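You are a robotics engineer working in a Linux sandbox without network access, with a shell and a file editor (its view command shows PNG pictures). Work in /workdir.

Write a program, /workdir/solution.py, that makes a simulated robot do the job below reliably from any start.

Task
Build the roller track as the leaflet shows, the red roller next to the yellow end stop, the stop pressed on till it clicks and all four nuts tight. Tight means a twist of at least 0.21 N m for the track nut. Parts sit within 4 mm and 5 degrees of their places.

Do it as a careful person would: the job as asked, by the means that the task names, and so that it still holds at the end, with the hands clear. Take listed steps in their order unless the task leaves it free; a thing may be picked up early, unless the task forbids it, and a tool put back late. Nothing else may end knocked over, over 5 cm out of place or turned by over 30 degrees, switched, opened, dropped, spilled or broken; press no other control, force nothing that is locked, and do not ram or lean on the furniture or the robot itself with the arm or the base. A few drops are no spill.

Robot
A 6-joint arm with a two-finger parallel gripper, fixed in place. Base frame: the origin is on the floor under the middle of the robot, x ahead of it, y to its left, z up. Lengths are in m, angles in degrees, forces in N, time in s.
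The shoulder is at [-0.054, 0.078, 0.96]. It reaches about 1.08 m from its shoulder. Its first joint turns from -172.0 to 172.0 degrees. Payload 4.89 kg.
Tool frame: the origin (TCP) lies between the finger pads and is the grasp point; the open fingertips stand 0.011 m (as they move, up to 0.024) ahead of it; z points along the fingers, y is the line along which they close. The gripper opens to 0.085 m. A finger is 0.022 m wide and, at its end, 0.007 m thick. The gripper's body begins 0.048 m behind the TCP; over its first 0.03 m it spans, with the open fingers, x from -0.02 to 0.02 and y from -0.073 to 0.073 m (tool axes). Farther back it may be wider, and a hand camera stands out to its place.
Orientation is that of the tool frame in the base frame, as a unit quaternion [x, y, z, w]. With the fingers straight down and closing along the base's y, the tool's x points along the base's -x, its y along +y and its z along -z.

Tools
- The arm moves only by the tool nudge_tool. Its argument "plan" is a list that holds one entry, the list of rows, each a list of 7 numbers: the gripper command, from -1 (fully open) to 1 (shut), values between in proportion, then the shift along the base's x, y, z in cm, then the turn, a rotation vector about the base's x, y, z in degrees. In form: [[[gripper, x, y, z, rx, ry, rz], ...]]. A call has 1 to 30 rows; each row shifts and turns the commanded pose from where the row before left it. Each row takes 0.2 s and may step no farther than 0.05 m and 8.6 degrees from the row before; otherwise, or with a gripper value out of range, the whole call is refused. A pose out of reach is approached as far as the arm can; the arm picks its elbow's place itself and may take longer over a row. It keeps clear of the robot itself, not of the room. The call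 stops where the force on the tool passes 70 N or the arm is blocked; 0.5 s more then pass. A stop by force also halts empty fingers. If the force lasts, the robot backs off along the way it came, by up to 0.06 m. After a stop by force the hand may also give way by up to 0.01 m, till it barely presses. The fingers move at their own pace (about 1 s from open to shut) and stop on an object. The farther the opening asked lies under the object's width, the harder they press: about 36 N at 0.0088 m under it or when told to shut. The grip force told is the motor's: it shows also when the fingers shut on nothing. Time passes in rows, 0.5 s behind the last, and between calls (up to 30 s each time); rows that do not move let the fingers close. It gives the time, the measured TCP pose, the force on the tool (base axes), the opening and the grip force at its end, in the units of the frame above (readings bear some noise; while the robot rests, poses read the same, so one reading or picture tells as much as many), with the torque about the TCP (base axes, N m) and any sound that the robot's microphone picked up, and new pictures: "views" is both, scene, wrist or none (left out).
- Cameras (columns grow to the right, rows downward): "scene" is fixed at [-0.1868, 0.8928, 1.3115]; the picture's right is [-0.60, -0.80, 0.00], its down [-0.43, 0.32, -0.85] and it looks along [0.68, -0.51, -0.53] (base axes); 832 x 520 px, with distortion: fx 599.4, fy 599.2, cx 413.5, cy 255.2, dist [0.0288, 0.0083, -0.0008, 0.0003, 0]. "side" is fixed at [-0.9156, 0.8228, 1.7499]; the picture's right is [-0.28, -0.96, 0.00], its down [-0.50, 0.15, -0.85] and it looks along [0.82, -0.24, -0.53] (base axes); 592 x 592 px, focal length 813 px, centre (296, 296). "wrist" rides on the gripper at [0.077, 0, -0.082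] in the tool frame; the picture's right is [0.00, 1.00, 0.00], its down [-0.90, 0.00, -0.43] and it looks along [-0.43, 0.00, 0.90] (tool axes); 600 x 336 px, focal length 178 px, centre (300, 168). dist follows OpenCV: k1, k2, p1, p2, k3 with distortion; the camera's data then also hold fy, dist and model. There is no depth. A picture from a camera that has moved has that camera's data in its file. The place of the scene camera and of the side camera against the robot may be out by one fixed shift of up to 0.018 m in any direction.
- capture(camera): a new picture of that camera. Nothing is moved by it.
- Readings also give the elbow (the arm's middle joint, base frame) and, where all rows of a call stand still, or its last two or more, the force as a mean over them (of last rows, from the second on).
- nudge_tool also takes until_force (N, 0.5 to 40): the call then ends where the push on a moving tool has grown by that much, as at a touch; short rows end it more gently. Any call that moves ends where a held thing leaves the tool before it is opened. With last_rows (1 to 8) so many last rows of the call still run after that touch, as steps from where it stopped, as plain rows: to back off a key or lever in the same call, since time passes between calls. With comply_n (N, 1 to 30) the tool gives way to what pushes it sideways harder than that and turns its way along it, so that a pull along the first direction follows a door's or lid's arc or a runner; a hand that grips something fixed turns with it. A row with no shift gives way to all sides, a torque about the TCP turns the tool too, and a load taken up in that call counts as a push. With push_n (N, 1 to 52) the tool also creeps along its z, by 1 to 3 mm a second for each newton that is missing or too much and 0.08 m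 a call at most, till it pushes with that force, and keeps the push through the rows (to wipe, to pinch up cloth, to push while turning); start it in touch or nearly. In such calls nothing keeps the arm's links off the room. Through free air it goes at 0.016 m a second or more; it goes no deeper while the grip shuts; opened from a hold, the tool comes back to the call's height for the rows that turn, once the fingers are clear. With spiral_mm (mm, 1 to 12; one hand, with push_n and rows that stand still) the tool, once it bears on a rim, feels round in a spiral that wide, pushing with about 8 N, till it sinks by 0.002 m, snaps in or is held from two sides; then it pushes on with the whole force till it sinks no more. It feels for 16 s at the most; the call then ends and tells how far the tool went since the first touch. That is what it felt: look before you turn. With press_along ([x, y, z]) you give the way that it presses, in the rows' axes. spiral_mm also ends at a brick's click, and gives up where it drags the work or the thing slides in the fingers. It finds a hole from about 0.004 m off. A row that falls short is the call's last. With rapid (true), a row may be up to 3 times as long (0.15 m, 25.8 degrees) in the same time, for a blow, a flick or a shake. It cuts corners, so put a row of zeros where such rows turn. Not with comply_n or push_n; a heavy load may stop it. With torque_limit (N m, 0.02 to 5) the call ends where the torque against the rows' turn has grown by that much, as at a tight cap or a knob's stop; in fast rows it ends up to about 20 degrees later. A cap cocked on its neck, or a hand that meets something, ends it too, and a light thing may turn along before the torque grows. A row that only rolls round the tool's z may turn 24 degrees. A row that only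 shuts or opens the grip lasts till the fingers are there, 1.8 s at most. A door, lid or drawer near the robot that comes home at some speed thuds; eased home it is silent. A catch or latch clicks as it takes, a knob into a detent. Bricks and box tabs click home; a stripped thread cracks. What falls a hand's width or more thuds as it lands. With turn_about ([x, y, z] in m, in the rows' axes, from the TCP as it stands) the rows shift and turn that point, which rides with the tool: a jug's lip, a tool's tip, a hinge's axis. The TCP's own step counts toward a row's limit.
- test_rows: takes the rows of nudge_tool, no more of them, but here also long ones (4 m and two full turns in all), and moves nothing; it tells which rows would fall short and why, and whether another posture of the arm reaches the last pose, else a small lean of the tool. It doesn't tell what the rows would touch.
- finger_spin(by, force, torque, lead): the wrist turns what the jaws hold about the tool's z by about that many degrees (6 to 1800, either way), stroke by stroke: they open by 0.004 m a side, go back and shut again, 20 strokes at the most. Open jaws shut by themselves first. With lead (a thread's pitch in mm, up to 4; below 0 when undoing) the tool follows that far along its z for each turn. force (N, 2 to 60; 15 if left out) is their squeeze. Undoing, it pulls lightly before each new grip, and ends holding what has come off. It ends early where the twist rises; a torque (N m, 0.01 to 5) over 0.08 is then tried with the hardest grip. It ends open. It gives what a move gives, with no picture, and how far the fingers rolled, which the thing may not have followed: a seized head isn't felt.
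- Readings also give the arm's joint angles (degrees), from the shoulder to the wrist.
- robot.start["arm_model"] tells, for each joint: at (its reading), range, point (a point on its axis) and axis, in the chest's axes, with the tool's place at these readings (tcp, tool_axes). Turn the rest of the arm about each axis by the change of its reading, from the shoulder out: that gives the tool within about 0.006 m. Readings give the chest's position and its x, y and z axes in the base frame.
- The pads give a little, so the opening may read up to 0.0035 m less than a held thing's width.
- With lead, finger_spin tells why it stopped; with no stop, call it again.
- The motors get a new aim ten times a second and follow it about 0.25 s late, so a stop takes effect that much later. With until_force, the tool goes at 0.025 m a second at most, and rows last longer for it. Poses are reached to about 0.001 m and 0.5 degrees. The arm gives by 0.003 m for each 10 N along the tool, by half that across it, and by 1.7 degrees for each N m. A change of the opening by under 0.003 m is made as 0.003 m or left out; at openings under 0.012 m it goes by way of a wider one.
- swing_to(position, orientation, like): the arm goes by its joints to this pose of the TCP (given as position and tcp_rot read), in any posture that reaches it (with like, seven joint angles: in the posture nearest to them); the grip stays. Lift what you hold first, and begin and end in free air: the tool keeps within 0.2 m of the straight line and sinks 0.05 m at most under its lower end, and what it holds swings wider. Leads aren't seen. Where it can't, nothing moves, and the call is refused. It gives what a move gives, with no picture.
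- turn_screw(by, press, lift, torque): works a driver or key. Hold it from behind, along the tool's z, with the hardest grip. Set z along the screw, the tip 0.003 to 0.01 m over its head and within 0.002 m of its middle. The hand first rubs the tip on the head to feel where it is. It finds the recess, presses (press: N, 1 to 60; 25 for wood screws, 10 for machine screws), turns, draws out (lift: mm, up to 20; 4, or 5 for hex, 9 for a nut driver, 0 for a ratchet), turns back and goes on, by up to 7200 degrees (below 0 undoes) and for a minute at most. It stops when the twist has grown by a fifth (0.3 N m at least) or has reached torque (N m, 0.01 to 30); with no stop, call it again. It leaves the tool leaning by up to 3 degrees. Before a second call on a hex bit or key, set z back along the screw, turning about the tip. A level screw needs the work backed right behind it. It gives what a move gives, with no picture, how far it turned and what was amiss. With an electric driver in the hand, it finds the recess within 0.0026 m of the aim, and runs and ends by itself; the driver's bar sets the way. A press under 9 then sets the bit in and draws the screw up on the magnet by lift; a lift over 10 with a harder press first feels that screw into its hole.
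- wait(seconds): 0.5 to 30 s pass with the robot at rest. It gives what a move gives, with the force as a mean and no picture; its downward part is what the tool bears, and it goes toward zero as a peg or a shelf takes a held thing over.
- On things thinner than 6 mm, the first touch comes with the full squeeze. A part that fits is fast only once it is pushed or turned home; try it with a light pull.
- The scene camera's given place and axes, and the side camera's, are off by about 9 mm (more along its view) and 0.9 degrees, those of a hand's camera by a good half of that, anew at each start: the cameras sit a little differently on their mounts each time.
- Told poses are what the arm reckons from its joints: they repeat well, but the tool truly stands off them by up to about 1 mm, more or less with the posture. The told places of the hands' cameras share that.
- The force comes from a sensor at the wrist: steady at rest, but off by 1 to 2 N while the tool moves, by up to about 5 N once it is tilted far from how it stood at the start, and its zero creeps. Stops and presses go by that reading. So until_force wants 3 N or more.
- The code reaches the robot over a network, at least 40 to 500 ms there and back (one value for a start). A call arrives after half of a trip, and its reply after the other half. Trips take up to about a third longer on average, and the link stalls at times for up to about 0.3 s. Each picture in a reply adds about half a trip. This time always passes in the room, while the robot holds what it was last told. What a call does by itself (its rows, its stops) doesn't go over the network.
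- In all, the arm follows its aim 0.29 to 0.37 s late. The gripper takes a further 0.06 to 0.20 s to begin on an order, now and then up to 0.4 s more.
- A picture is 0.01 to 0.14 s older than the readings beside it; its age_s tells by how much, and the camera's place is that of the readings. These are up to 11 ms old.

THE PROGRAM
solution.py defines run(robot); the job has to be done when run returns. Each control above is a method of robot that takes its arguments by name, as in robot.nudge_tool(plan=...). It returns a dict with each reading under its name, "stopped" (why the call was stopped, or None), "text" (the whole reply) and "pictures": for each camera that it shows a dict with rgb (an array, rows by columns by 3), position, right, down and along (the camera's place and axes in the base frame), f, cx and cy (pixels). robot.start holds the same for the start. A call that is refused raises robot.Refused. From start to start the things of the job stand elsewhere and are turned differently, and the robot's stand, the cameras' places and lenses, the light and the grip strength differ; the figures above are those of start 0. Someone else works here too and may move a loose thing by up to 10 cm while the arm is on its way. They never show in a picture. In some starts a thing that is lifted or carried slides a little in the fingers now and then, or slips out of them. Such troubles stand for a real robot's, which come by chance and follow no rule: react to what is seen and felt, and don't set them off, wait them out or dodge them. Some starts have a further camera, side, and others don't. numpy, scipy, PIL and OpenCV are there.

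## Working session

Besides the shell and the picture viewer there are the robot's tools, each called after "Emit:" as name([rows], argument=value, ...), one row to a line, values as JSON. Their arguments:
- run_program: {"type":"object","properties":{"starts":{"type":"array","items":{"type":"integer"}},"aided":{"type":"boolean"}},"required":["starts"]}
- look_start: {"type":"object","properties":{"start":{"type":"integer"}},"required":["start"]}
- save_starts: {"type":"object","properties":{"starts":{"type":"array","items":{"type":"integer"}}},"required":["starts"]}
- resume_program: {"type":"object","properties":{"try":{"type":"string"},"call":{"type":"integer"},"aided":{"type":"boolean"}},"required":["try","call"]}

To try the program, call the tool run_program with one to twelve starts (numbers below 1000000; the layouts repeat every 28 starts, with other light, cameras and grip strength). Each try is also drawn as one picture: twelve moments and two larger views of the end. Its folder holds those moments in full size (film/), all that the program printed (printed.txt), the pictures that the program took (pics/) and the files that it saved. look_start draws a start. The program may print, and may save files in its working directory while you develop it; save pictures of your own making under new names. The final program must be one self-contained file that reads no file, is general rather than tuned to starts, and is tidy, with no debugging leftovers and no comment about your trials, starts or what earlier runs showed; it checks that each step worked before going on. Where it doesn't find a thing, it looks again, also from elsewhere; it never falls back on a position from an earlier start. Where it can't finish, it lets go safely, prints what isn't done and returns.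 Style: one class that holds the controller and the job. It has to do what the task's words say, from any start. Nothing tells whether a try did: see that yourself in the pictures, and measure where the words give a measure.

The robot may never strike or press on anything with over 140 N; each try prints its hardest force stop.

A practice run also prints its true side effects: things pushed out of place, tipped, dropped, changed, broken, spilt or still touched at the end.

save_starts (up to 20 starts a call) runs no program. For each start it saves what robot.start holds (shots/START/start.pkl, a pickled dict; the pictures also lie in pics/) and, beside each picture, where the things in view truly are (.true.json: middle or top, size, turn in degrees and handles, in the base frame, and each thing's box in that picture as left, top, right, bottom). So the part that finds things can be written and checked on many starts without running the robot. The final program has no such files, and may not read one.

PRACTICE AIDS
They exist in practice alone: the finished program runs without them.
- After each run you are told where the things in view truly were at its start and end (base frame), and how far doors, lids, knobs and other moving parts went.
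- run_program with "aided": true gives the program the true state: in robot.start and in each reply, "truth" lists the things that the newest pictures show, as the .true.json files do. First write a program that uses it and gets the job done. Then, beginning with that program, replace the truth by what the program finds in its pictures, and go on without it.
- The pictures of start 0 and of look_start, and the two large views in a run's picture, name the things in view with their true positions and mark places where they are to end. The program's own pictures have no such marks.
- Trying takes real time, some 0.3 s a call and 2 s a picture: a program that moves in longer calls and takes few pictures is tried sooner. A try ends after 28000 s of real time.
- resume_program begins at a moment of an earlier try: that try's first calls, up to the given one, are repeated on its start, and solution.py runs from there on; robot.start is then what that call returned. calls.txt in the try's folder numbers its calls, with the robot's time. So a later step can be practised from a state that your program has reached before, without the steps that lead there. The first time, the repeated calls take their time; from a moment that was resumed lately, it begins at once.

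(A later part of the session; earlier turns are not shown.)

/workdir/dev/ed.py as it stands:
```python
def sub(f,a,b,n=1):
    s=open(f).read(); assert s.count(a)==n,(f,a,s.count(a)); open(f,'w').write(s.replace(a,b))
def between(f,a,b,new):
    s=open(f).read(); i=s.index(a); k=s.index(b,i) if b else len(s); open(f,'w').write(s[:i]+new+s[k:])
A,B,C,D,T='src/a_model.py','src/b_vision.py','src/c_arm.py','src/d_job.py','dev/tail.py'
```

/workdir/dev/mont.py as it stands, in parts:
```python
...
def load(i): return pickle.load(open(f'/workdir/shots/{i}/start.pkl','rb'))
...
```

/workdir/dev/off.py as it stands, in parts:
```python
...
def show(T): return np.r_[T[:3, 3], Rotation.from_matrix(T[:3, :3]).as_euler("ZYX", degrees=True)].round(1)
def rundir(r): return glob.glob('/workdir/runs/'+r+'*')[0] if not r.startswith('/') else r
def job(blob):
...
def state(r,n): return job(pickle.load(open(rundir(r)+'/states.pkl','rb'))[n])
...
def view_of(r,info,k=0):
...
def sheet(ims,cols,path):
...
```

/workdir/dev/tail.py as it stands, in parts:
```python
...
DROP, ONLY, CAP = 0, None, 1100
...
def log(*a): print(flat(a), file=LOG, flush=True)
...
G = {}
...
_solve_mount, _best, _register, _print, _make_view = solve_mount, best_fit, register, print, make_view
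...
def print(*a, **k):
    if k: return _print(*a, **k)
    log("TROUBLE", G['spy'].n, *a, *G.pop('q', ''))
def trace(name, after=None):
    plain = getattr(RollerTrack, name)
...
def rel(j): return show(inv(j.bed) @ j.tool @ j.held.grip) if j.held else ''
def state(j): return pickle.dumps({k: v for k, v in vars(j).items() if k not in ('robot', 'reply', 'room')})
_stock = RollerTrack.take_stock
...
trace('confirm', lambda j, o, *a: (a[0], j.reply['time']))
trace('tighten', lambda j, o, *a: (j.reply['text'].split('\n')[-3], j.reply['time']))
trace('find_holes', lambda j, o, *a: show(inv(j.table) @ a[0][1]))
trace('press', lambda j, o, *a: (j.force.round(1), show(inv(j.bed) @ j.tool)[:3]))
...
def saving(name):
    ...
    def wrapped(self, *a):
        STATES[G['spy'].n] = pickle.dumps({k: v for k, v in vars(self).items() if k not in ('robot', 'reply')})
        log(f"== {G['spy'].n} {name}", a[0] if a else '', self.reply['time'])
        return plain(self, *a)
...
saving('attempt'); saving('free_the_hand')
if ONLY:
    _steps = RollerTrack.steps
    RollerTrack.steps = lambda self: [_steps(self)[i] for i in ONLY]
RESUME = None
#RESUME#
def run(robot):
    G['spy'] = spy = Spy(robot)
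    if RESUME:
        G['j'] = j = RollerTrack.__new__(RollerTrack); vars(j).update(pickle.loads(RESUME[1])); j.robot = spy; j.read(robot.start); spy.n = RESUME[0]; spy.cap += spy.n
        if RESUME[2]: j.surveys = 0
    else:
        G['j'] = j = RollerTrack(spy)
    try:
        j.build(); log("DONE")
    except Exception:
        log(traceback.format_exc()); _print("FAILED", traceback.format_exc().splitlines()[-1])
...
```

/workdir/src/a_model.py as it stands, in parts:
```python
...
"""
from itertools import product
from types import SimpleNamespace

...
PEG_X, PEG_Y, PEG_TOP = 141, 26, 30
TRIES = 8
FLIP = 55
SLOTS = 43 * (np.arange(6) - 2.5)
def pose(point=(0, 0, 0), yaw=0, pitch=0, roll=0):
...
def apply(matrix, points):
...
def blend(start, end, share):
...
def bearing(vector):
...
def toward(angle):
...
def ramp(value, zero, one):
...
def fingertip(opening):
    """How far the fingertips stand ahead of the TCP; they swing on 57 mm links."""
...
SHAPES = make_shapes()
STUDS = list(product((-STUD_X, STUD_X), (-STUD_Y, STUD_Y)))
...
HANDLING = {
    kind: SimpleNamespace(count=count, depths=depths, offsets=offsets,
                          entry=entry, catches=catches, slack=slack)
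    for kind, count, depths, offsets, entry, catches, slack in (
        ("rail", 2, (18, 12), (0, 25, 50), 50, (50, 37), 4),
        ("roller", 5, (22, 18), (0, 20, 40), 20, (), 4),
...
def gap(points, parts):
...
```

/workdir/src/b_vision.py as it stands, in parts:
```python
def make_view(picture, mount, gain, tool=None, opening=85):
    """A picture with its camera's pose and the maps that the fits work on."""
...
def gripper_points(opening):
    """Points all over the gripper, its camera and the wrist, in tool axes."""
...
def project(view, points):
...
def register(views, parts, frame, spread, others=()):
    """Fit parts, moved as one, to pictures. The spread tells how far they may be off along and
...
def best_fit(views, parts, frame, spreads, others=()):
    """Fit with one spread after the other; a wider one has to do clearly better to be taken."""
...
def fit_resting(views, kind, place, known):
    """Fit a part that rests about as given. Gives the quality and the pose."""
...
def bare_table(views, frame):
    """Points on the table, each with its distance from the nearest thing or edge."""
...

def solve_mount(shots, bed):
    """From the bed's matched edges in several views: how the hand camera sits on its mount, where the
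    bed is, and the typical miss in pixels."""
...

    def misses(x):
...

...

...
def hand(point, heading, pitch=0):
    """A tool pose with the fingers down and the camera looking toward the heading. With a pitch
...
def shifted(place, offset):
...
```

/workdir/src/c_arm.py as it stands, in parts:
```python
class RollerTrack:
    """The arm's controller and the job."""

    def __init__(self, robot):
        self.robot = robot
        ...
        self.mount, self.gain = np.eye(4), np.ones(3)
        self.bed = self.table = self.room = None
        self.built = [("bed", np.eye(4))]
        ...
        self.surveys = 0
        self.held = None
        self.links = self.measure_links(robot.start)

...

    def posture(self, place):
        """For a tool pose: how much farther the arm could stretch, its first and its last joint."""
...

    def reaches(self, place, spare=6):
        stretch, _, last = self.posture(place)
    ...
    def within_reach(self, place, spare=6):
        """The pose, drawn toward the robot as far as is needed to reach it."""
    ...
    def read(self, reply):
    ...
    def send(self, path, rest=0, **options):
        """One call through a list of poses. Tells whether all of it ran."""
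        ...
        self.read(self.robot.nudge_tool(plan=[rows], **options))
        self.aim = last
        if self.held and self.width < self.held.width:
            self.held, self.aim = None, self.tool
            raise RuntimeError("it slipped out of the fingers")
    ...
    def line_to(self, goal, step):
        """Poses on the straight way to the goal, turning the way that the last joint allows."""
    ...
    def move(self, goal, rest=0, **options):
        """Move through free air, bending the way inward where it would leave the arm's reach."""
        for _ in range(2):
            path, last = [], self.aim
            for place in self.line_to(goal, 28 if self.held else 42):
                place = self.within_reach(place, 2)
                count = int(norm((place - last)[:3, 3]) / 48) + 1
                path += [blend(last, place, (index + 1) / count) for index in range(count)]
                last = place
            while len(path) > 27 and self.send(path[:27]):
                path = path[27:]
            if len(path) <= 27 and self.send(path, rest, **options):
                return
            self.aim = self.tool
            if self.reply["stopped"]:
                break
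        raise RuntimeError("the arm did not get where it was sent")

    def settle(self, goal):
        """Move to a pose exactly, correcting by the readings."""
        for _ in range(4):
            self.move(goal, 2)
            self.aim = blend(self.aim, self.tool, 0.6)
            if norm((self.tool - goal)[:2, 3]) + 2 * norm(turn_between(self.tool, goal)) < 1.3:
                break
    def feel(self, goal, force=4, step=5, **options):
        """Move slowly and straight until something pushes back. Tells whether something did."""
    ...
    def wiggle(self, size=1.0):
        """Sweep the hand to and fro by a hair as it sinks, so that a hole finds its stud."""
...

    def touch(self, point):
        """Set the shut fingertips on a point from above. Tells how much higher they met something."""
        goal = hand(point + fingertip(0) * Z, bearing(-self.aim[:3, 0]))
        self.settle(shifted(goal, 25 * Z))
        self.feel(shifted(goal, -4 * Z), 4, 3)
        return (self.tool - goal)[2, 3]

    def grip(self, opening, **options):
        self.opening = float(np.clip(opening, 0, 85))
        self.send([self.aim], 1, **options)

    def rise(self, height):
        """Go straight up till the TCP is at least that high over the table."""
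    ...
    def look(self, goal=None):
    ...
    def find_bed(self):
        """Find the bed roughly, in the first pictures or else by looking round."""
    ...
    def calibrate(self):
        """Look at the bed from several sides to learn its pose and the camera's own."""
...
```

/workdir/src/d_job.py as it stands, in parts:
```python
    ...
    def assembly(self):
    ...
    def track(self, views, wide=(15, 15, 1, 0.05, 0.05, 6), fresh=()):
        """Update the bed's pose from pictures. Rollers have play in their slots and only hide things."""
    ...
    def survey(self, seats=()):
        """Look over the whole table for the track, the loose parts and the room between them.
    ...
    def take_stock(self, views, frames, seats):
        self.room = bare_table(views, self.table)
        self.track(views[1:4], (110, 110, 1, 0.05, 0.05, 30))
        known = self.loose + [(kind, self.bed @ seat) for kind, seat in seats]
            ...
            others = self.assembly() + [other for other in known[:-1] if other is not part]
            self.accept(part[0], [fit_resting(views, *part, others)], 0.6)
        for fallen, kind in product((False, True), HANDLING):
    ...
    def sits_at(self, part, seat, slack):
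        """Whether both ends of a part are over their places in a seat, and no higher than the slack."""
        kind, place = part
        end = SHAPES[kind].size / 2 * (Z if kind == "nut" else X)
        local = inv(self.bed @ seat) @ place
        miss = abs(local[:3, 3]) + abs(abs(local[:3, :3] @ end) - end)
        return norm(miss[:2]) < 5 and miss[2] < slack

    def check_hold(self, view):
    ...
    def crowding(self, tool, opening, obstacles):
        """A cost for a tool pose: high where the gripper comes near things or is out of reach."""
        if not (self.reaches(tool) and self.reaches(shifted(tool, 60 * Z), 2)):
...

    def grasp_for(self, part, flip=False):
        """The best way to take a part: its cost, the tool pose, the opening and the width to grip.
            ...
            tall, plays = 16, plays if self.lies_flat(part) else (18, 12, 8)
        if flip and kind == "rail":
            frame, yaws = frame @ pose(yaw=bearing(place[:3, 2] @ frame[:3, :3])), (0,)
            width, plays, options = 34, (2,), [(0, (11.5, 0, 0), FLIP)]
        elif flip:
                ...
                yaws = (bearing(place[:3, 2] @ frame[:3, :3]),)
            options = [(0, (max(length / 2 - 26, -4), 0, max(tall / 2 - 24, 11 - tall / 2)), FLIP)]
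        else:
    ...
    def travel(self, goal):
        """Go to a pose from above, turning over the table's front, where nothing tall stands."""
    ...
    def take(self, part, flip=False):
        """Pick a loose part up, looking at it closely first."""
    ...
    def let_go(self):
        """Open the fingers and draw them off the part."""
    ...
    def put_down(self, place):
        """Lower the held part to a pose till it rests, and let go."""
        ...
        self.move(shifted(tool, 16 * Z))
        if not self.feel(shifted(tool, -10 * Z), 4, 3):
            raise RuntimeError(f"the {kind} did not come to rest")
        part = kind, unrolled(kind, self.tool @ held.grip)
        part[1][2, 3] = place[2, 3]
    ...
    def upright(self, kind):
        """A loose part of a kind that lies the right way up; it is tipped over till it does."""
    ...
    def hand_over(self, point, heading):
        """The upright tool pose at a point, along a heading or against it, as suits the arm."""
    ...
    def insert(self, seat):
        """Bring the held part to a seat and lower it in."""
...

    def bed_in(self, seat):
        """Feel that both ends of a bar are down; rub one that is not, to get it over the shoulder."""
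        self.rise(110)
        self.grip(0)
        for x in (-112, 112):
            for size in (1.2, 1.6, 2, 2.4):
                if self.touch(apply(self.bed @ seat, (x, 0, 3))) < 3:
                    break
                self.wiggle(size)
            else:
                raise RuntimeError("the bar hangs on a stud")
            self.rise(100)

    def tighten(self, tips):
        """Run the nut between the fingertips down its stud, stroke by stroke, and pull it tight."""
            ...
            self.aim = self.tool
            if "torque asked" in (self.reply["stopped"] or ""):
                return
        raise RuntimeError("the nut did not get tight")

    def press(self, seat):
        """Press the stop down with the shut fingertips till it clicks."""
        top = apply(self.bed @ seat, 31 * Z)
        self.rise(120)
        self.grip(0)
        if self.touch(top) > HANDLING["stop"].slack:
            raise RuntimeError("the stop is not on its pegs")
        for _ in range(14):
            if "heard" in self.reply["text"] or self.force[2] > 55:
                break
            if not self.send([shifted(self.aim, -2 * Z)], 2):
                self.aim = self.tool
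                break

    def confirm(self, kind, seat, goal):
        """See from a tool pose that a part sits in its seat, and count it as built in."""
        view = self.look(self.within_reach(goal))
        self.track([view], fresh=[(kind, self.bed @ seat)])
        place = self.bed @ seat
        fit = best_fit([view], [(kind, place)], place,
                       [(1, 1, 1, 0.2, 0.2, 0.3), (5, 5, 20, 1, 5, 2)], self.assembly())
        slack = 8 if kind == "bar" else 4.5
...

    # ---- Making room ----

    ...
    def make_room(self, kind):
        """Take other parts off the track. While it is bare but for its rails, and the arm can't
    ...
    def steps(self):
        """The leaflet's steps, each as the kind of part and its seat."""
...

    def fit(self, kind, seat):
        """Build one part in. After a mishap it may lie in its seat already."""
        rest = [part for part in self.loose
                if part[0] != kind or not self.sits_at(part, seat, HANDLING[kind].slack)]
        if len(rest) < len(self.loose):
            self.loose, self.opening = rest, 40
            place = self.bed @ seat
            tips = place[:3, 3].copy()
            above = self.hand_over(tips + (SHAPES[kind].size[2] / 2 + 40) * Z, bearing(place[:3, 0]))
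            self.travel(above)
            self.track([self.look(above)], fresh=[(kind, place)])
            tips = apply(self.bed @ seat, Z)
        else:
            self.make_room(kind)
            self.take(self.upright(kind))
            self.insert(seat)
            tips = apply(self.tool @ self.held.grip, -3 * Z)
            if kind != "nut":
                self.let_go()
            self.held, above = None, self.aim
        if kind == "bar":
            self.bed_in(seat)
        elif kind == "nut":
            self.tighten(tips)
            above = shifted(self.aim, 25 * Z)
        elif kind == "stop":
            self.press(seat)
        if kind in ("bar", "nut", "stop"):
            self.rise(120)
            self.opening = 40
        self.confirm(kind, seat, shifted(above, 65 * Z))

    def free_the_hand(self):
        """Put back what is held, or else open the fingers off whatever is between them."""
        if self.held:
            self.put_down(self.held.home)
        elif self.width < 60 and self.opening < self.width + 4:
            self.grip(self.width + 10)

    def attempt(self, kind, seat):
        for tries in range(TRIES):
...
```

```bash
cd /workdir && cat > /tmp/t.py <<'EOF'
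exec(open('/workdir/dev/off.py').read())
S=pickle.load(open(rundir('020_start110')+'/surv.pkl','rb'))
print(S[2]['views'][0]['truth'][-2:])
for r in ('020_start110','020_start113','020_start108'):
  for s in pickle.load(open(rundir(r)+'/surv.pkl','rb'))[1:]:
    j=job(s['state']); views=[view_of(r,i) for i in s['views']]
    j.track(views[1:4], (110, 110, 1, 0.05, 0.05, 30))
    out=[]
    for st in STUDS:
        seat=j.bed@pose((*st,54)); others=[p for p in j.assembly() if p[0]!='nut']
        f=register(views,[('nut',seat)],seat,(1.5,1.5,7,.2,.2,.2),others)
        q,pl=fit_resting(views,'nut',seat,others)
        out.append(f"{f.quality:.2f} {(inv(j.bed)@f.motion@seat)[2,3]:.0f} / {q:.2f}")
    print(r,s['n'],len(j.built),out)
EOF
python /tmp/t.py
```

```text
[{'name': 'track nut', 'centre': [0.326, -0.42, 0.748], 'size': [0.028, 0.028, 0.016], 'yaw': -1.0, 'tilt': 0, 'foot_top_z': [0.74, 0.756]}, {'name': 'end stop', 'centre': [0.383, -0.473, 0.749], 'size': [0.018, 0.084, 0.062], 'yaw': -39.0, 'tilt': 90, 'foot_top_z': [0.74, 0.758]}]
020_start110 289 11 ['0.08 49 / 0.11', '0.06 47 / 0.17', '0.07 48 / 0.10', '0.12 48 / 0.26']
020_start110 372 12 ['0.69 52 / 0.67', '0.58 52 / 0.64', '0.08 59 / 0.10', '0.14 43 / 0.21']
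020_start110 390 12 ['0.71 51 / 0.65', '0.74 51 / 0.73', '0.11 46 / 0.25', '0.10 47 / 0.24']
020_start110 406 12 ['0.66 51 / 0.69', '0.58 52 / 0.56', '0.09 59 / 0.14', '0.08 48 / 0.17']
020_start110 425 12 ['0.65 52 / 0.59', '0.66 52 / 0.65', '0.10 50 / 0.16', '0.07 45 / 0.10']
020_start113 65 2 ['0.11 50 / 0.15', '0.05 61 / 0.07', '0.12 49 / 0.14', '0.07 48 / 0.07']
020_start113 419 13 ['0.58 52 / 0.57', '0.59 53 / 0.55', '0.55 53 / 0.55', '0.07 45 / 0.07']
020_start113 461 13 ['0.63 52 / 0.65', '0.74 52 / 0.74', '0.64 52 / 0.61', '0.07 47 / 0.06']
020_start108 377 14 ['0.59 52 / 0.59', '0.65 52 / 0.66', '0.68 52 / 0.67', '0.16 45 / 0.20']
```

```bash
cd /workdir && cat > /tmp/e.py <<'EOF'
exec(open('dev/ed.py').read())
between(C,'    def posture(self, place):','    def reaches(','''    def wrist_joints(self, place):
        """For a tool pose: the wrist's two joints and the forearm's end; and the first joint's angle."""
        links, fingers = self.links, place[:3, 2]
        wrist = place[:3, 3] - links.tool * fingers
        way = (wrist - links.shoulder)[:2]
        first = bearing(way) - np.degrees(np.arcsin(links.aside / max(norm(way), 200)))
        aside = toward(first + 90)
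        inner = wrist - links.wrist * np.cross(fingers, aside) / norm(np.cross(fingers, aside))
        return np.array([wrist, inner, inner - links.aside * aside]), first

    def posture(self, place):
        """For a tool pose: how much farther the arm could stretch, its first and its last joint."""
        (wrist, inner, forearm), first = self.wrist_joints(place)
        back, out = place[:3, 0], wrist - inner
        spare = self.links.arm - norm(forearm - self.links.shoulder)
        return spare, first, bearing((-back @ out, np.cross(back, out) @ place[:3, 2]))

''')
sub(C,'''        self.held = None
        self.links''','''        self.held, self.clicked = None, False
        self.links''')
between(C,'''        """Move through free air, bending''','    def settle(','''        """Move through free air, bending the way inward where it would leave the arm's reach.
        Where the arm meets something, it backs off and keeps the place in mind."""
        start = self.aim
        for _ in range(2):
            path, last = [], self.aim
            for place in self.line_to(goal, 28 if self.held else 42):
                place = self.within_reach(place, 2)
                count = int(norm((place - last)[:3, 3]) / 48) + 1
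                path += [blend(last, place, (index + 1) / count) for index in range(count)]
                last = place
            while len(path) > 27 and self.send(path[:27]):
                path = path[27:]
            if len(path) <= 27 and self.send(path, rest, **options):
                return
            self.aim = self.tool
            if self.reply["stopped"]:
                self.bumps += [("pin", pose(joint)) for joint in self.wrist_joints(self.tool)[0]]
                self.send(self.line_to(start, 15)[:4])
                self.aim = self.tool
                raise RuntimeError("the arm met something on its way")
        raise RuntimeError("the arm did not get where it was sent")

''')
sub(C,'''        self.aim = last
        if self.held''','''        self.aim = last
        self.clicked |= "heard: snap" in self.reply["text"]
        if self.held''')
sub(A,'TRIES = 8\n','TABLE_END = 590\nTRIES = 8\n')
between(D,'''        """A cost for a tool pose: high where''','    def grasp_for(','''        """A cost for a tool pose: high where it is out of reach, where the gripper comes near
        things, and where the wrist does or stands out over the table's ends."""
        if not (self.reaches(tool) and self.reaches(shifted(tool, 60 * Z), 2)):
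            return np.inf
        points, joints = apply(tool, gripper_points(opening)), self.wrist_joints(tool)[0]
        near = [part for part in obstacles if gap(tool[None, :3, 3], [part]) < 200]
        _, behind, height = apply(inv(self.table), points).T
        leaflet = (135 + 0.5 * height - behind).min()
        clear = min(gap(points, near), height.min() + 3)
        aside, _, level = apply(inv(self.table), joints).T
        wrist = min(gap(joints, obstacles) - 65, level.min() - 70, TABLE_END - abs(aside).max())
        return (2 * max(0, 3 - clear) + 10 * max(0, -clear)
                + 0.1 * max(0, -leaflet) + 0.3 * max(0, -wrist))

''')
sub(D,'''        if flip and kind == "rail":
            frame, yaws = frame @ pose(yaw=bearing(place[:3, 2] @ frame[:3, :3])), (0,)
            width, plays, options = 34, (2,), [(0, (11.5, 0, 0), FLIP)]''','''        outlying = 0.3 * max(0, abs(apply(inv(self.table), place[:3, 3])[0]) - 330)
        if flip and kind == "rail":
            frame, yaws = frame @ pose(yaw=bearing(place[:3, 2] @ frame[:3, :3])), (0,)
            width, plays, options = 34, (2,), [(outlying, (11.5, 0, 0), FLIP)]''')
sub(D,'''            options = [(0, (max(length / 2 - 26, -4), 0, max(tall / 2 - 24, 11 - tall / 2)), FLIP)]''',
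'''            point = max(length / 2 - 26, -4), 0, max(tall / 2 - 24, 11 - tall / 2)
            options = [(outlying, point, FLIP)]''')
sub(D,'''        if not self.feel(shifted(tool, -10 * Z), 4, 3):
            raise RuntimeError(f"the {kind} did not come to rest")
''','''        self.feel(shifted(tool, -60 * Z), 4, 3)
''')
sub(D,'''[fit_resting(views, *part, others)], 0.6)''','''[fit_resting(views, *part, others)], 0.45 if part[0] == "nut" else 0.6)''')
sub(D,'''        end = SHAPES[kind].size / 2 * (Z if kind == "nut" else X)
        local = inv(self.bed @ seat) @ place
        miss = abs(local[:3, 3]) + abs(abs(local[:3, :3] @ end) - end)
        return norm(miss[:2]) < 5 and miss[2] < slack
''','''        end = SHAPES[kind].size / 2 * X * (kind != "nut")
        local = inv(self.bed @ seat) @ place
        miss = abs(local[:3, 3]) + abs(abs(local[:3, :3] @ end) - end)
        return norm(miss[:2]) < 5 and miss[2] < slack
''')
between(C,'    def touch(self, point):','    def grip(','''    def touch(self, point):
        """Set the shut fingertips on a point from above. Tells how much higher they met something."""
        goal = hand(point + fingertip(0) * Z, bearing(-self.aim[:3, 0]))
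        self.move(shifted(self.aim, max(0, (goal - self.aim)[2, 3] + 45) * Z))
        if self.opening:
            self.grip(0)
        self.settle(shifted(goal, 25 * Z))
        self.feel(shifted(goal, -5 * Z), 4, 3)
        return (self.tool - goal)[2, 3]

''')
between(D,'    def bed_in(','    def tighten(','''    def bed_in(self, seat):
        """Feel that both ends of a bar are down; rub one that is not, to get it over the shoulder."""
        for x in (-112, 112):
            for size in (1.2, 1.6, 2, 2.4, 0):
                height = self.touch(apply(self.bed @ seat, (x, 0, 3)))
                if height < 3 or not size:
                    break
                self.wiggle(size)
            if abs(height) > 3:
                raise RuntimeError("the bar does not lie on its rail")

''')
sub(D,'''    def tighten(self, tips):''','''    def tighten(self, seat, tips):''')
sub(D,'''            if "torque asked" in (self.reply["stopped"] or ""):
                return
        raise RuntimeError("the nut did not get tight")
''','''            if "torque asked" in (self.reply["stopped"] or ""):
                break
        else:
            raise RuntimeError("the nut did not get tight")
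        if self.touch(apply(self.bed @ seat, 8 * Z)) > 3.5:
            raise RuntimeError("the nut is not all the way down")
''')
between(D,'    def press(self, seat):','    # ---- Making room','''    def press(self, seat):
        """Press the stop down with the shut fingertips till it clicks."""
        if not -3 < self.touch(apply(self.bed @ seat, 31 * Z)) < HANDLING["stop"].slack:
            raise RuntimeError("the stop is not on its pegs")
        while not self.clicked:
            sunk = (self.tool - self.aim)[2, 3]
            if self.force[2] > 56 or sunk > 30 or not self.send([shifted(self.aim, -2 * Z)], 2):
                self.aim = self.tool
                raise RuntimeError("the stop did not click")

    def confirm(self, kind, seat):
        """See from above that a rail or roller sits in its seat."""
        view = self.look(self.within_reach(shifted(self.aim, 65 * Z)))
        self.track([view], fresh=[(kind, self.bed @ seat)])
        place = self.bed @ seat
        fit = best_fit([view], [(kind, place)], place,
                       [(1, 1, 1, 0.2, 0.2, 0.3), (5, 5, 20, 1, 5, 2)], self.assembly())
        if fit.quality < 0.35 or not self.sits_at((kind, fit.motion @ place), seat, 4.5):
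            raise RuntimeError(f"the {kind} does not sit right")

''')
between(D,'    def fit(self, kind, seat):',None,'''    def fit(self, kind, seat):
        """Build one part in. After a mishap it may lie in its seat already."""
        rest = [part for part in self.loose
                if part[0] != kind or not self.sits_at(part, seat, HANDLING[kind].slack)]
        if len(rest) < len(self.loose):
            self.loose, self.opening = rest, 40
            place = self.bed @ seat
            above = self.hand_over(apply(place, (SHAPES[kind].size[2] / 2 + 40) * Z),
                                   bearing(place[:3, 0]))
            self.travel(above)
            self.track([self.look(above)], fresh=[(kind, place)])
            tips = apply(self.bed @ seat, Z)
        else:
            self.make_room(kind)
            self.take(self.upright(kind))
            self.insert(seat)
            tips = apply(self.tool @ self.held.grip, -3 * Z)
            if kind != "nut":
                self.let_go()
            self.held = None
        if kind == "bar":
            self.bed_in(seat)
        elif kind == "nut":
            self.tighten(seat, tips)
        elif kind == "stop":
            self.press(seat)
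        else:
            self.confirm(kind, seat)
        self.built.append((kind, seat))

    def free_the_hand(self):
        """Put back what is held, or else open the fingers off whatever is between them."""
        if self.held:
            self.put_down(self.held.home)
        elif self.opening < self.width - 3:
            self.grip(self.width + 10)

    def attempt(self, kind, seat):
        """Fit a part, looking over the table afresh after each mishap."""
        for tries in range(TRIES):
            try:
                if tries or not self.surveys:
                    self.free_the_hand()
                    self.survey([(kind, seat)])
                return self.fit(kind, seat)
            except (RuntimeError, self.robot.Refused) as trouble:
                print(f"Fitting a {kind}: {trouble}.")
        raise RuntimeError(f"a {kind} could not be fitted")

    def withdraw(self):
        """Let go of what is held, if need be right below the hand, and lift the hand clear."""
        with suppress(RuntimeError, self.robot.Refused):
            self.free_the_hand()
        with suppress(RuntimeError, self.robot.Refused):
            if self.held:
                self.feel(shifted(self.aim, -300 * Z))
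                self.let_go()
        with suppress(RuntimeError, self.robot.Refused):
            if self.table is not None:
                self.rise(200)

    def build(self):
        """Do the whole job, or as much of it as can be done."""
        try:
            self.find_bed()
            self.calibrate()
            for kind, seat in self.steps():
                self.attempt(kind, seat)
        except (RuntimeError, self.robot.Refused) as trouble:
            left = {kind: handling.count - sum(name == kind for name, _ in self.built)
                    for kind, handling in HANDLING.items()}
            print(f"Not done, as {trouble}. Still to be fitted:",
                  ", ".join(f"{count} x {kind}" for kind, count in left.items() if count))
        finally:
            self.withdraw()


def run(robot):
    RollerTrack(robot).build()
''')
sub(A,'from itertools import product\n','from contextlib import suppress\nfrom itertools import product\n')
# dev tail
between(T,'if ONLY:','RESUME = None','''_steps = RollerTrack.steps
RollerTrack.steps = lambda self: ([_steps(self)[i] for i in ONLY] if ONLY else _steps(self))[len(self.built) - 1:]
''')
sub(T,"        if RESUME[2]: j.surveys = 0\n","        j.find_bed = j.calibrate = lambda: None; vars(j).setdefault('clicked', False)\n        if RESUME[2]: j.surveys = 0\n")
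sub(T,"if k not in ('robot', 'reply', 'room')","if k not in ('robot', 'reply', 'room', 'find_bed', 'calibrate')")
sub(T,"if k not in ('robot', 'reply')}","if k not in ('robot', 'reply', 'find_bed', 'calibrate')}")
sub(T,'j.build(); log("DONE")','j.build(); log("DONE", len(j.built))')
sub(T,'''    log("TROUBLE", G['spy'].n, *a, *G.pop('q', ''))''','''    log("TROUBLE", G['spy'].n, *a, *G.pop('q', ''))
    if a[0].startswith('Not done'): _print(*a)''')
sub(T,"trace('tighten', lambda j, o, *a: (j.reply['text'].split('\\n')[-3], j.reply['time']))","trace('tighten', lambda j, o, *a: j.reply['time'])")
EOF
python /tmp/e.py && sed -i 's/^    def __init__(self, robot):$/    def __init__(self, robot):/' src/c_arm.py && cat > /tmp/t.py <<'EOF'
exec(open('/workdir/dev/off.py').read())
j=state('020_start111',473)
print(np.round(j.posture(j.tool)), apply(inv(j.table),j.wrist_joints(j.tool)[0]).round())
EOF
python /tmp/t.py; OPT="DROP = 0.35" sh mk.sh
```

```text
[ 62. -57.  65.] [[ 534. -311.  264.]
 [ 451. -360.  291.]
 [ 519. -476.  291.]]
1667 solution.py
```

```bash
cd /workdir && cat > /tmp/t.py <<'EOF'
exec(open('/workdir/dev/off.py').read())
ims=[]
for r in ('020_start111','020_start109','020_start110','020_start113'):
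    d=rundir(r); j=state(r,9)
    m=json.load(open(d+'/pics/000_scene.json')); m['rgb']=np.array(Image.open(d+'/pics/000_scene.png').convert('RGB'))
    v=make_view(m,np.eye(4),1); im=m['rgb'].copy()
    for x,c in ((500,(255,0,0)),(600,(0,255,0)),(700,(0,0,255)),(800,(255,255,0))):
      for s in (1,-1):
        for z in (-740,0):
            P=apply(j.table,[(s*x,y,z) for y in range(-900,500,100)]); ok=(P-v.camera[:3,3])@v.camera[:3,2]>100
            for p in project(v,P[ok]): cv2.circle(im,tuple(int(a) for a in p.clip(-9,2000)),2,c,-1)
    ims.append(cv2.resize(im,(832,520)))
sheet(ims,2,'v/a.png')
EOF
python /tmp/t.py
```

```text
(no output)
```

View /workdir/v/a.png

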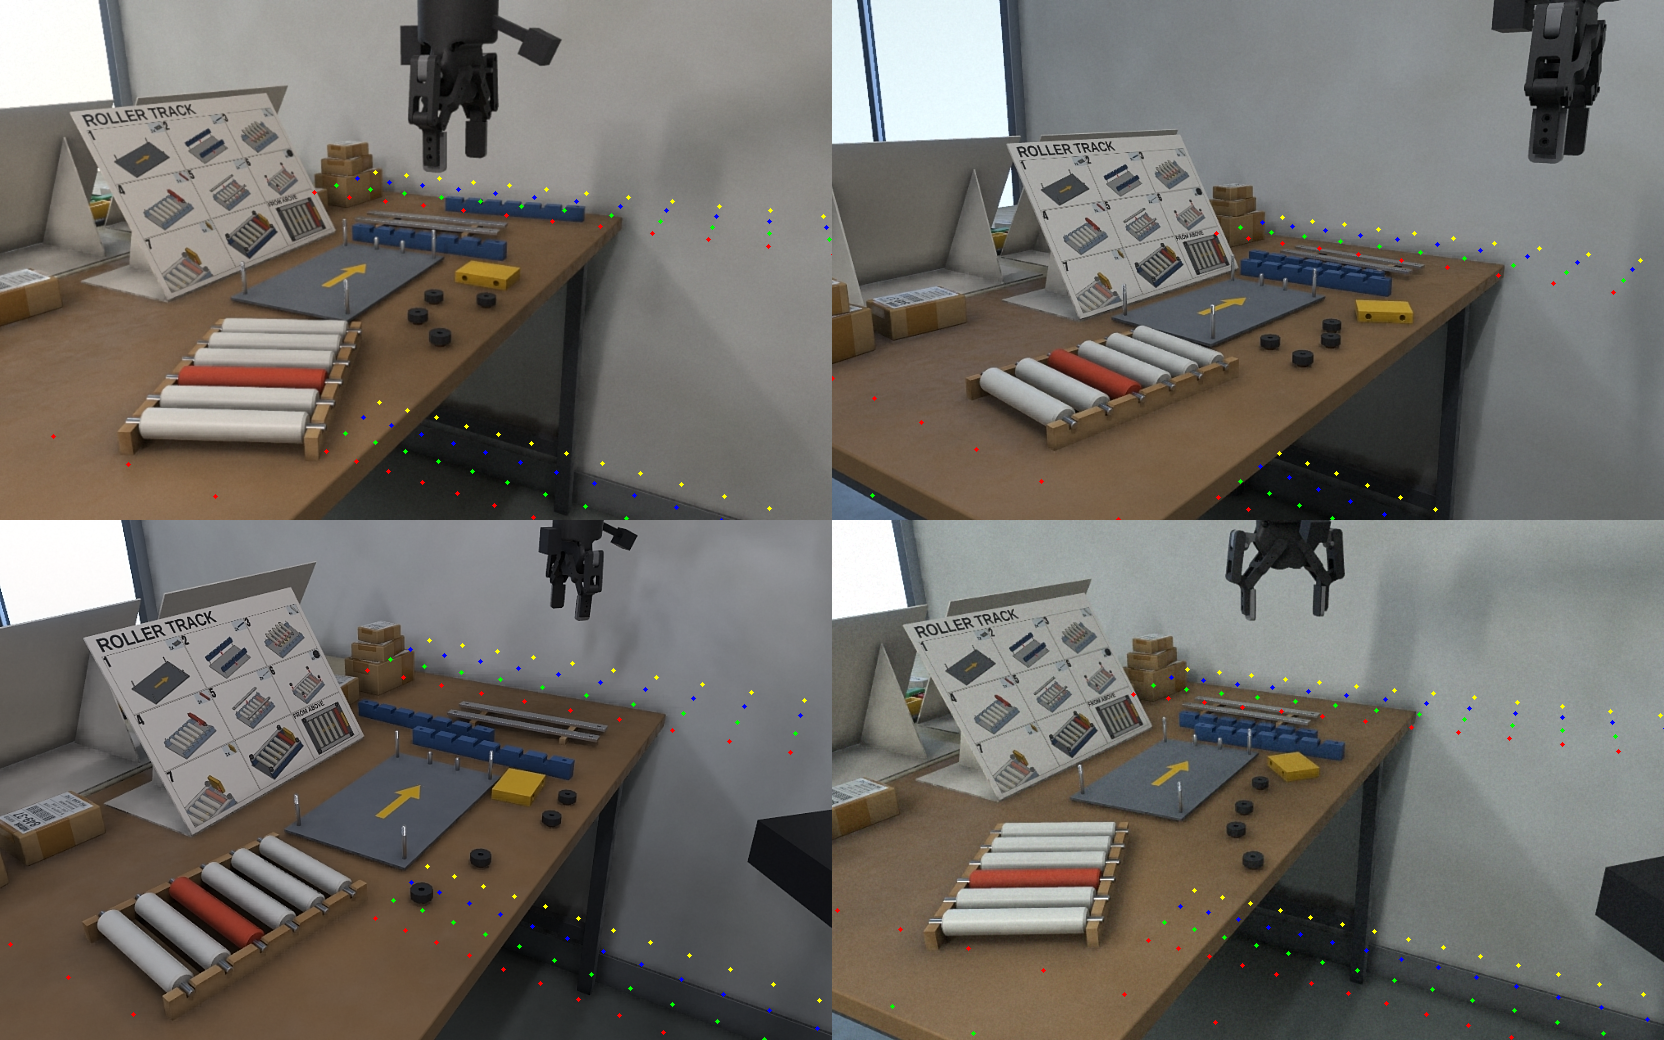

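```bash
cd /workdir && cat > /tmp/e.py <<'EOF'
exec(open('dev/ed.py').read())
sub(B,'def solve_mount(','''def table_frame(bare, frame):
    """From points on the bare table: the frame, turned parallel to the table's front edge and set
    midway between its ends; and how far off those are."""
    def along_edge(yaw):
        depths = apply(inv(frame @ pose(yaw=yaw)), bare)[:, 1]
        return ramp(depths - np.percentile(depths, 0.5), 25, 0).sum()

    turned = frame @ pose(yaw=max(np.arange(-10, 10.1, 0.5), key=along_edge))
    left, right = np.percentile(apply(inv(turned), bare)[:, 0], (0.3, 99.7))
    return turned @ pose((left + right) / 2 * X), (right - left) / 2


def solve_mount(''')
sub(A,'TABLE_END = 590\n','')
sub(D,'''        self.room = bare_table(views, self.table)
''','''        points, room = self.room = bare_table(views, self.table)
        if self.surveys == 1:
            self.table, self.table_end = table_frame(points[room > 12], self.table)
''')
sub(D,'''        wrist = min(gap(joints, obstacles) - 65, level.min() - 70, TABLE_END - abs(aside).max())''','''        wrist = min(gap(joints, obstacles), level.min(), self.table_end - abs(aside).max()) - 65''')
sub(C,'self.bed = self.table = self.room = None','self.bed = self.table = self.table_end = self.room = None')
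EOF
python /tmp/e.py && cat > /tmp/t.py <<'EOF'
exec(open('/workdir/dev/off.py').read())
for d in sorted(glob.glob('/workdir/runs/019*')+glob.glob('/workdir/runs/020*')):
    S=pickle.load(open(d+'/states.pkl','rb')); j=job(S[sorted(S)[1]])
    if j.room is None: j=job(S[sorted(S)[2]])
    p,r=j.room; j.table,j.table_end=table_frame(p[r>12],j.table); j.bumps=[]
    out=[]
    for part in j.loose:
        if part[0] in('bar','rail'):
            c,tool,o,w=j.grasp_for(part); out.append((round(float(c),1),int(apply(inv(j.table),part[1][:3,3])[0]),int(apply(inv(j.table),j.wrist_joints(tool)[0])[:,0].max())))
    print(d[-12:],show(j.table)[:4],round(j.table_end),out)
    if '111' in d:
        k=state(d,473); print(apply(inv(j.table),k.wrist_joints(k.tool)[0]).round())
EOF
python /tmp/t.py
```

```text
s/019_start0 [647.1 457.  739.8 -43.8] 588 [(1.3, 265, 297), (1.4, 382, 395), (1.4, 439, 444)]
/019_start11 [ 901.2 -136.8  739.4  -90.6] 586 [(1.3, 280, 332), (7.4, 418, 413), (6.2, 365, 373)]
/019_start13 [633.6 576.8 739.9 -44.5] 585 [(1.2, 278, 344), (1.4, 343, 394), (1.4, 398, 441)]
/019_start20 [ 922.9 -183.4  740.3  -88.2] 585 [(1.3, 279, 313), (3.4, 356, 364), (5.5, 411, 403)]
020_start108 [600.  543.  739.9 -44.8] 584 [(1.2, 269, 330), (1.2, 428, 460), (1.2, 373, 415)]
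020_start109 [929.6 -88.8 740.5 -93.3] 596 [(2.7, 278, 347), (3.3, 372, 420), (4.3, 428, 467)]
020_start110 [ 570.2 -481.5  740.7 -135. ] 586 [(1.1, 278, 349), (1.3, 358, 399), (1.4, 414, 446)]
020_start111 [922.  -56.6 740.7 -87.2] 620 [(8.7, 533, 543), (5.5, 385, 428), (3.4, 329, 381)]
[[ 562. -311.  264.]
 [ 479. -360.  291.]
 [ 547. -476.  291.]]
020_start112 [650.6 454.7 739.8 -43.8] 584 [(1.3, 261, 293), (1.4, 378, 391), (1.4, 434, 440)]
020_start113 [698.5 530.  740.3 -41.8] 616 [(1.2, 295, 342), (3.4, 389, 417), (5.5, 445, 460)]
```

```bash
cd /workdir && cat > /tmp/t.py <<'EOF'
exec(open('/workdir/dev/off.py').read())
ims=[]
for d in sorted(glob.glob('/workdir/runs/019*')+glob.glob('/workdir/runs/020*'))[1:]:
    S=pickle.load(open(d+'/states.pkl','rb')); j=job(S[sorted(S)[1]])
    if j.room is None: j=job(S[sorted(S)[2]])
    p,r=j.room; im=r.reshape(100,180)[::-1]; ims.append(cv2.resize(np.dstack([(im>0)*80+(im>12)*170]*3).astype(np.uint8),None,fx=2,fy=2,interpolation=0))
sheet(ims,3,'v/a.png')
EOF
python /tmp/t.py
```

```text
(no output)
```

View /workdir/v/a.png

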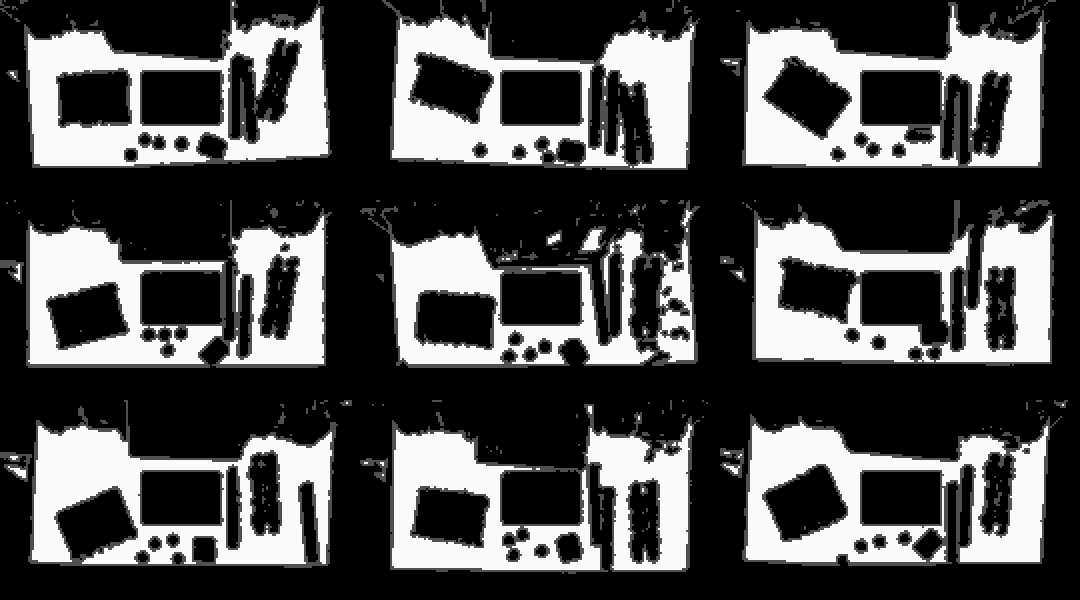

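```bash
cd /workdir && cat > /tmp/e.py <<'EOF'
exec(open('dev/ed.py').read())
between(B,'def table_frame(','def solve_mount(','''def table_frame(points, room, frame):
    """The frame, turned square to the table's ends and set midway between them; and how far off
    they are."""
    points, room = points[room > 24], room[room > 24]

    def ends(turned):
        xs = apply(inv(turned), points)[:, 0]
        return np.percentile(xs - room, 2), np.percentile(xs + room, 98)

    frame = min((frame @ pose(yaw=yaw) for yaw in np.arange(-10, 10.1, 0.5)),
                key=lambda turned: np.ptp(ends(turned)))
    left, right = ends(frame)
    return frame @ pose((left + right) / 2 * X), (right - left) / 2


''')
sub(D,'''        points, room = self.room = bare_table(views, self.table)''','''        self.room = bare_table(views, self.table)''')
sub(D,'table_frame(points[room > 12], self.table)','table_frame(*self.room, self.table)')
EOF
python /tmp/e.py && cat > /tmp/t.py <<'EOF'
exec(open('/workdir/dev/off.py').read())
for d in sorted(glob.glob('/workdir/runs/019*')+glob.glob('/workdir/runs/020*')):
    S=pickle.load(open(d+'/states.pkl','rb')); j=job(S[sorted(S)[1]])
    if j.room is None: j=job(S[sorted(S)[2]])
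    p,r=j.room; j.table,j.table_end=table_frame(p,r,j.table); j.bumps=[]
    out=[]
    for part in j.loose:
        if part[0] in('bar','rail'):
            c,tool,o,w=j.grasp_for(part); out.append((round(float(c),1),int(apply(inv(j.table),part[1][:3,3])[0]),int(apply(inv(j.table),j.wrist_joints(tool)[0])[:,0].max())))
    print(d[-12:],show(j.table)[:4],round(j.table_end),out)
    if '111' in d:
        k=state(d,473); print(apply(inv(j.table),k.wrist_joints(k.tool)[0]).round())
EOF
python /tmp/t.py
```

```text
s/019_start0 [648.9 455.3 739.8 -44.3] 603 [(1.3, 263, 297), (1.4, 381, 396), (1.4, 437, 445)]
/019_start11 [ 900.9 -136.6  739.4  -89.1] 601 [(1.3, 279, 327), (7.4, 420, 406), (6.2, 366, 367)]
/019_start13 [633.4 576.8 739.9 -45. ] 601 [(1.2, 279, 346), (1.4, 344, 397), (1.4, 399, 444)]
/019_start20 [ 923.5 -185.9  740.3  -89.2] 601 [(1.3, 279, 315), (3.4, 355, 367), (5.5, 410, 407)]
020_start108 [598.6 544.4 739.9 -44.8] 602 [(1.2, 271, 332), (1.2, 430, 462), (1.2, 375, 417)]
020_start109 [930.1 -74.9 740.5 -83.3] 596 [(2.7, 289, 327), (3.3, 379, 386), (4.3, 435, 430)]
020_start110 [ 570.3 -481.4  740.7 -135. ] 602 [(1.1, 278, 349), (1.3, 358, 399), (1.4, 414, 446)]
020_start111 [924.7 -74.6 740.7 -97.2] 599 [(23.7, 525, 584), (5.5, 359, 448), (3.4, 304, 396)]
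[[ 590. -214.  264.]
 [ 517. -277.  291.]
 [ 604. -378.  291.]]
020_start112 [649.2 456.1 739.8 -43.8] 602 [(1.3, 263, 295), (1.4, 380, 393), (1.4, 436, 442)]
020_start113 [714.  517.3 740.3 -44.3] 602 [(1.2, 276, 330), (3.4, 368, 406), (5.5, 424, 451)]
```

```bash
cd /workdir && cat > /tmp/e.py <<'EOF'
exec(open('dev/ed.py').read())
between(B,'def table_frame(','def solve_mount(','''def table_frame(points, room, frame):
    """The frame, turned square to the table's ends and set midway between them; and how far off
    they are."""
    xs, ys, _ = apply(inv(frame), points[room > 0]).round().T
    rows = np.unique(ys[abs(ys + 50) < 170])
    ends = np.array([(xs[ys == y].min(), xs[ys == y].max()) for y in rows])

    def misses(line):
        return (ends - line[:2] + line[2] * rows[:, None]).ravel()

    left, right, slope = least_squares(misses, [*np.median(ends, axis=0), 0], loss="cauchy", f_scale=4).x
    return frame @ pose((left + right) / 2 * X, bearing((1, slope))), (right - left) / 2


''')
EOF
python /tmp/e.py && python /tmp/t.py
```

```text
s/019_start0 [647.1 457.  739.8 -43.9] 596 [(1.3, 265, 297), (1.4, 382, 395), (1.4, 439, 444)]
/019_start11 [ 901.8 -136.4  739.4  -89.5] 597 [(1.3, 280, 329), (7.4, 420, 408), (6.2, 366, 369)]
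/019_start13 [633.1 577.4 739.9 -44.9] 595 [(1.2, 279, 346), (1.4, 344, 397), (1.4, 399, 444)]
/019_start20 [ 923.  -185.9  740.3  -89.2] 594 [(1.3, 278, 314), (3.4, 355, 367), (5.5, 410, 406)]
020_start108 [597.2 545.8 739.9 -44.7] 596 [(1.2, 272, 334), (1.2, 432, 464), (1.2, 377, 418)]
020_start109 [929.8 -86.1 740.5 -89. ] 598 [(2.7, 281, 336), (3.3, 373, 404), (4.3, 429, 449)]
020_start110 [ 571.4 -480.4  740.7 -134.9] 596 [(1.1, 280, 351), (1.3, 360, 400), (1.4, 415, 447)]
020_start111 [923.6 -87.9 740.7 -89.3] 595 [(8.7, 505, 526), (5.5, 352, 406), (3.4, 297, 358)]
[[ 542. -291.  264.]
 [ 461. -343.  291.]
 [ 534. -456.  291.]]
020_start112 [647.9 457.4 739.8 -43.8] 596 [(1.3, 265, 297), (1.4, 382, 395), (1.4, 438, 444)]
020_start113 [712.5 517.5 740.3 -43.9] 596 [(1.2, 277, 331), (3.4, 369, 406), (5.5, 426, 451)]
```

```bash
cd /workdir && cat > /tmp/e.py <<'EOF'
exec(open('dev/ed.py').read())
sub(D,'abs(aside).max()) - 65','abs(aside).max()) - 70')
sub(D,'0.3 * max(0, -wrist)','0.5 * max(0, -wrist)')
EOF
python /tmp/e.py; OPT="DROP = 0.35" sh mk.sh
```

```text
1682 solution.py
```

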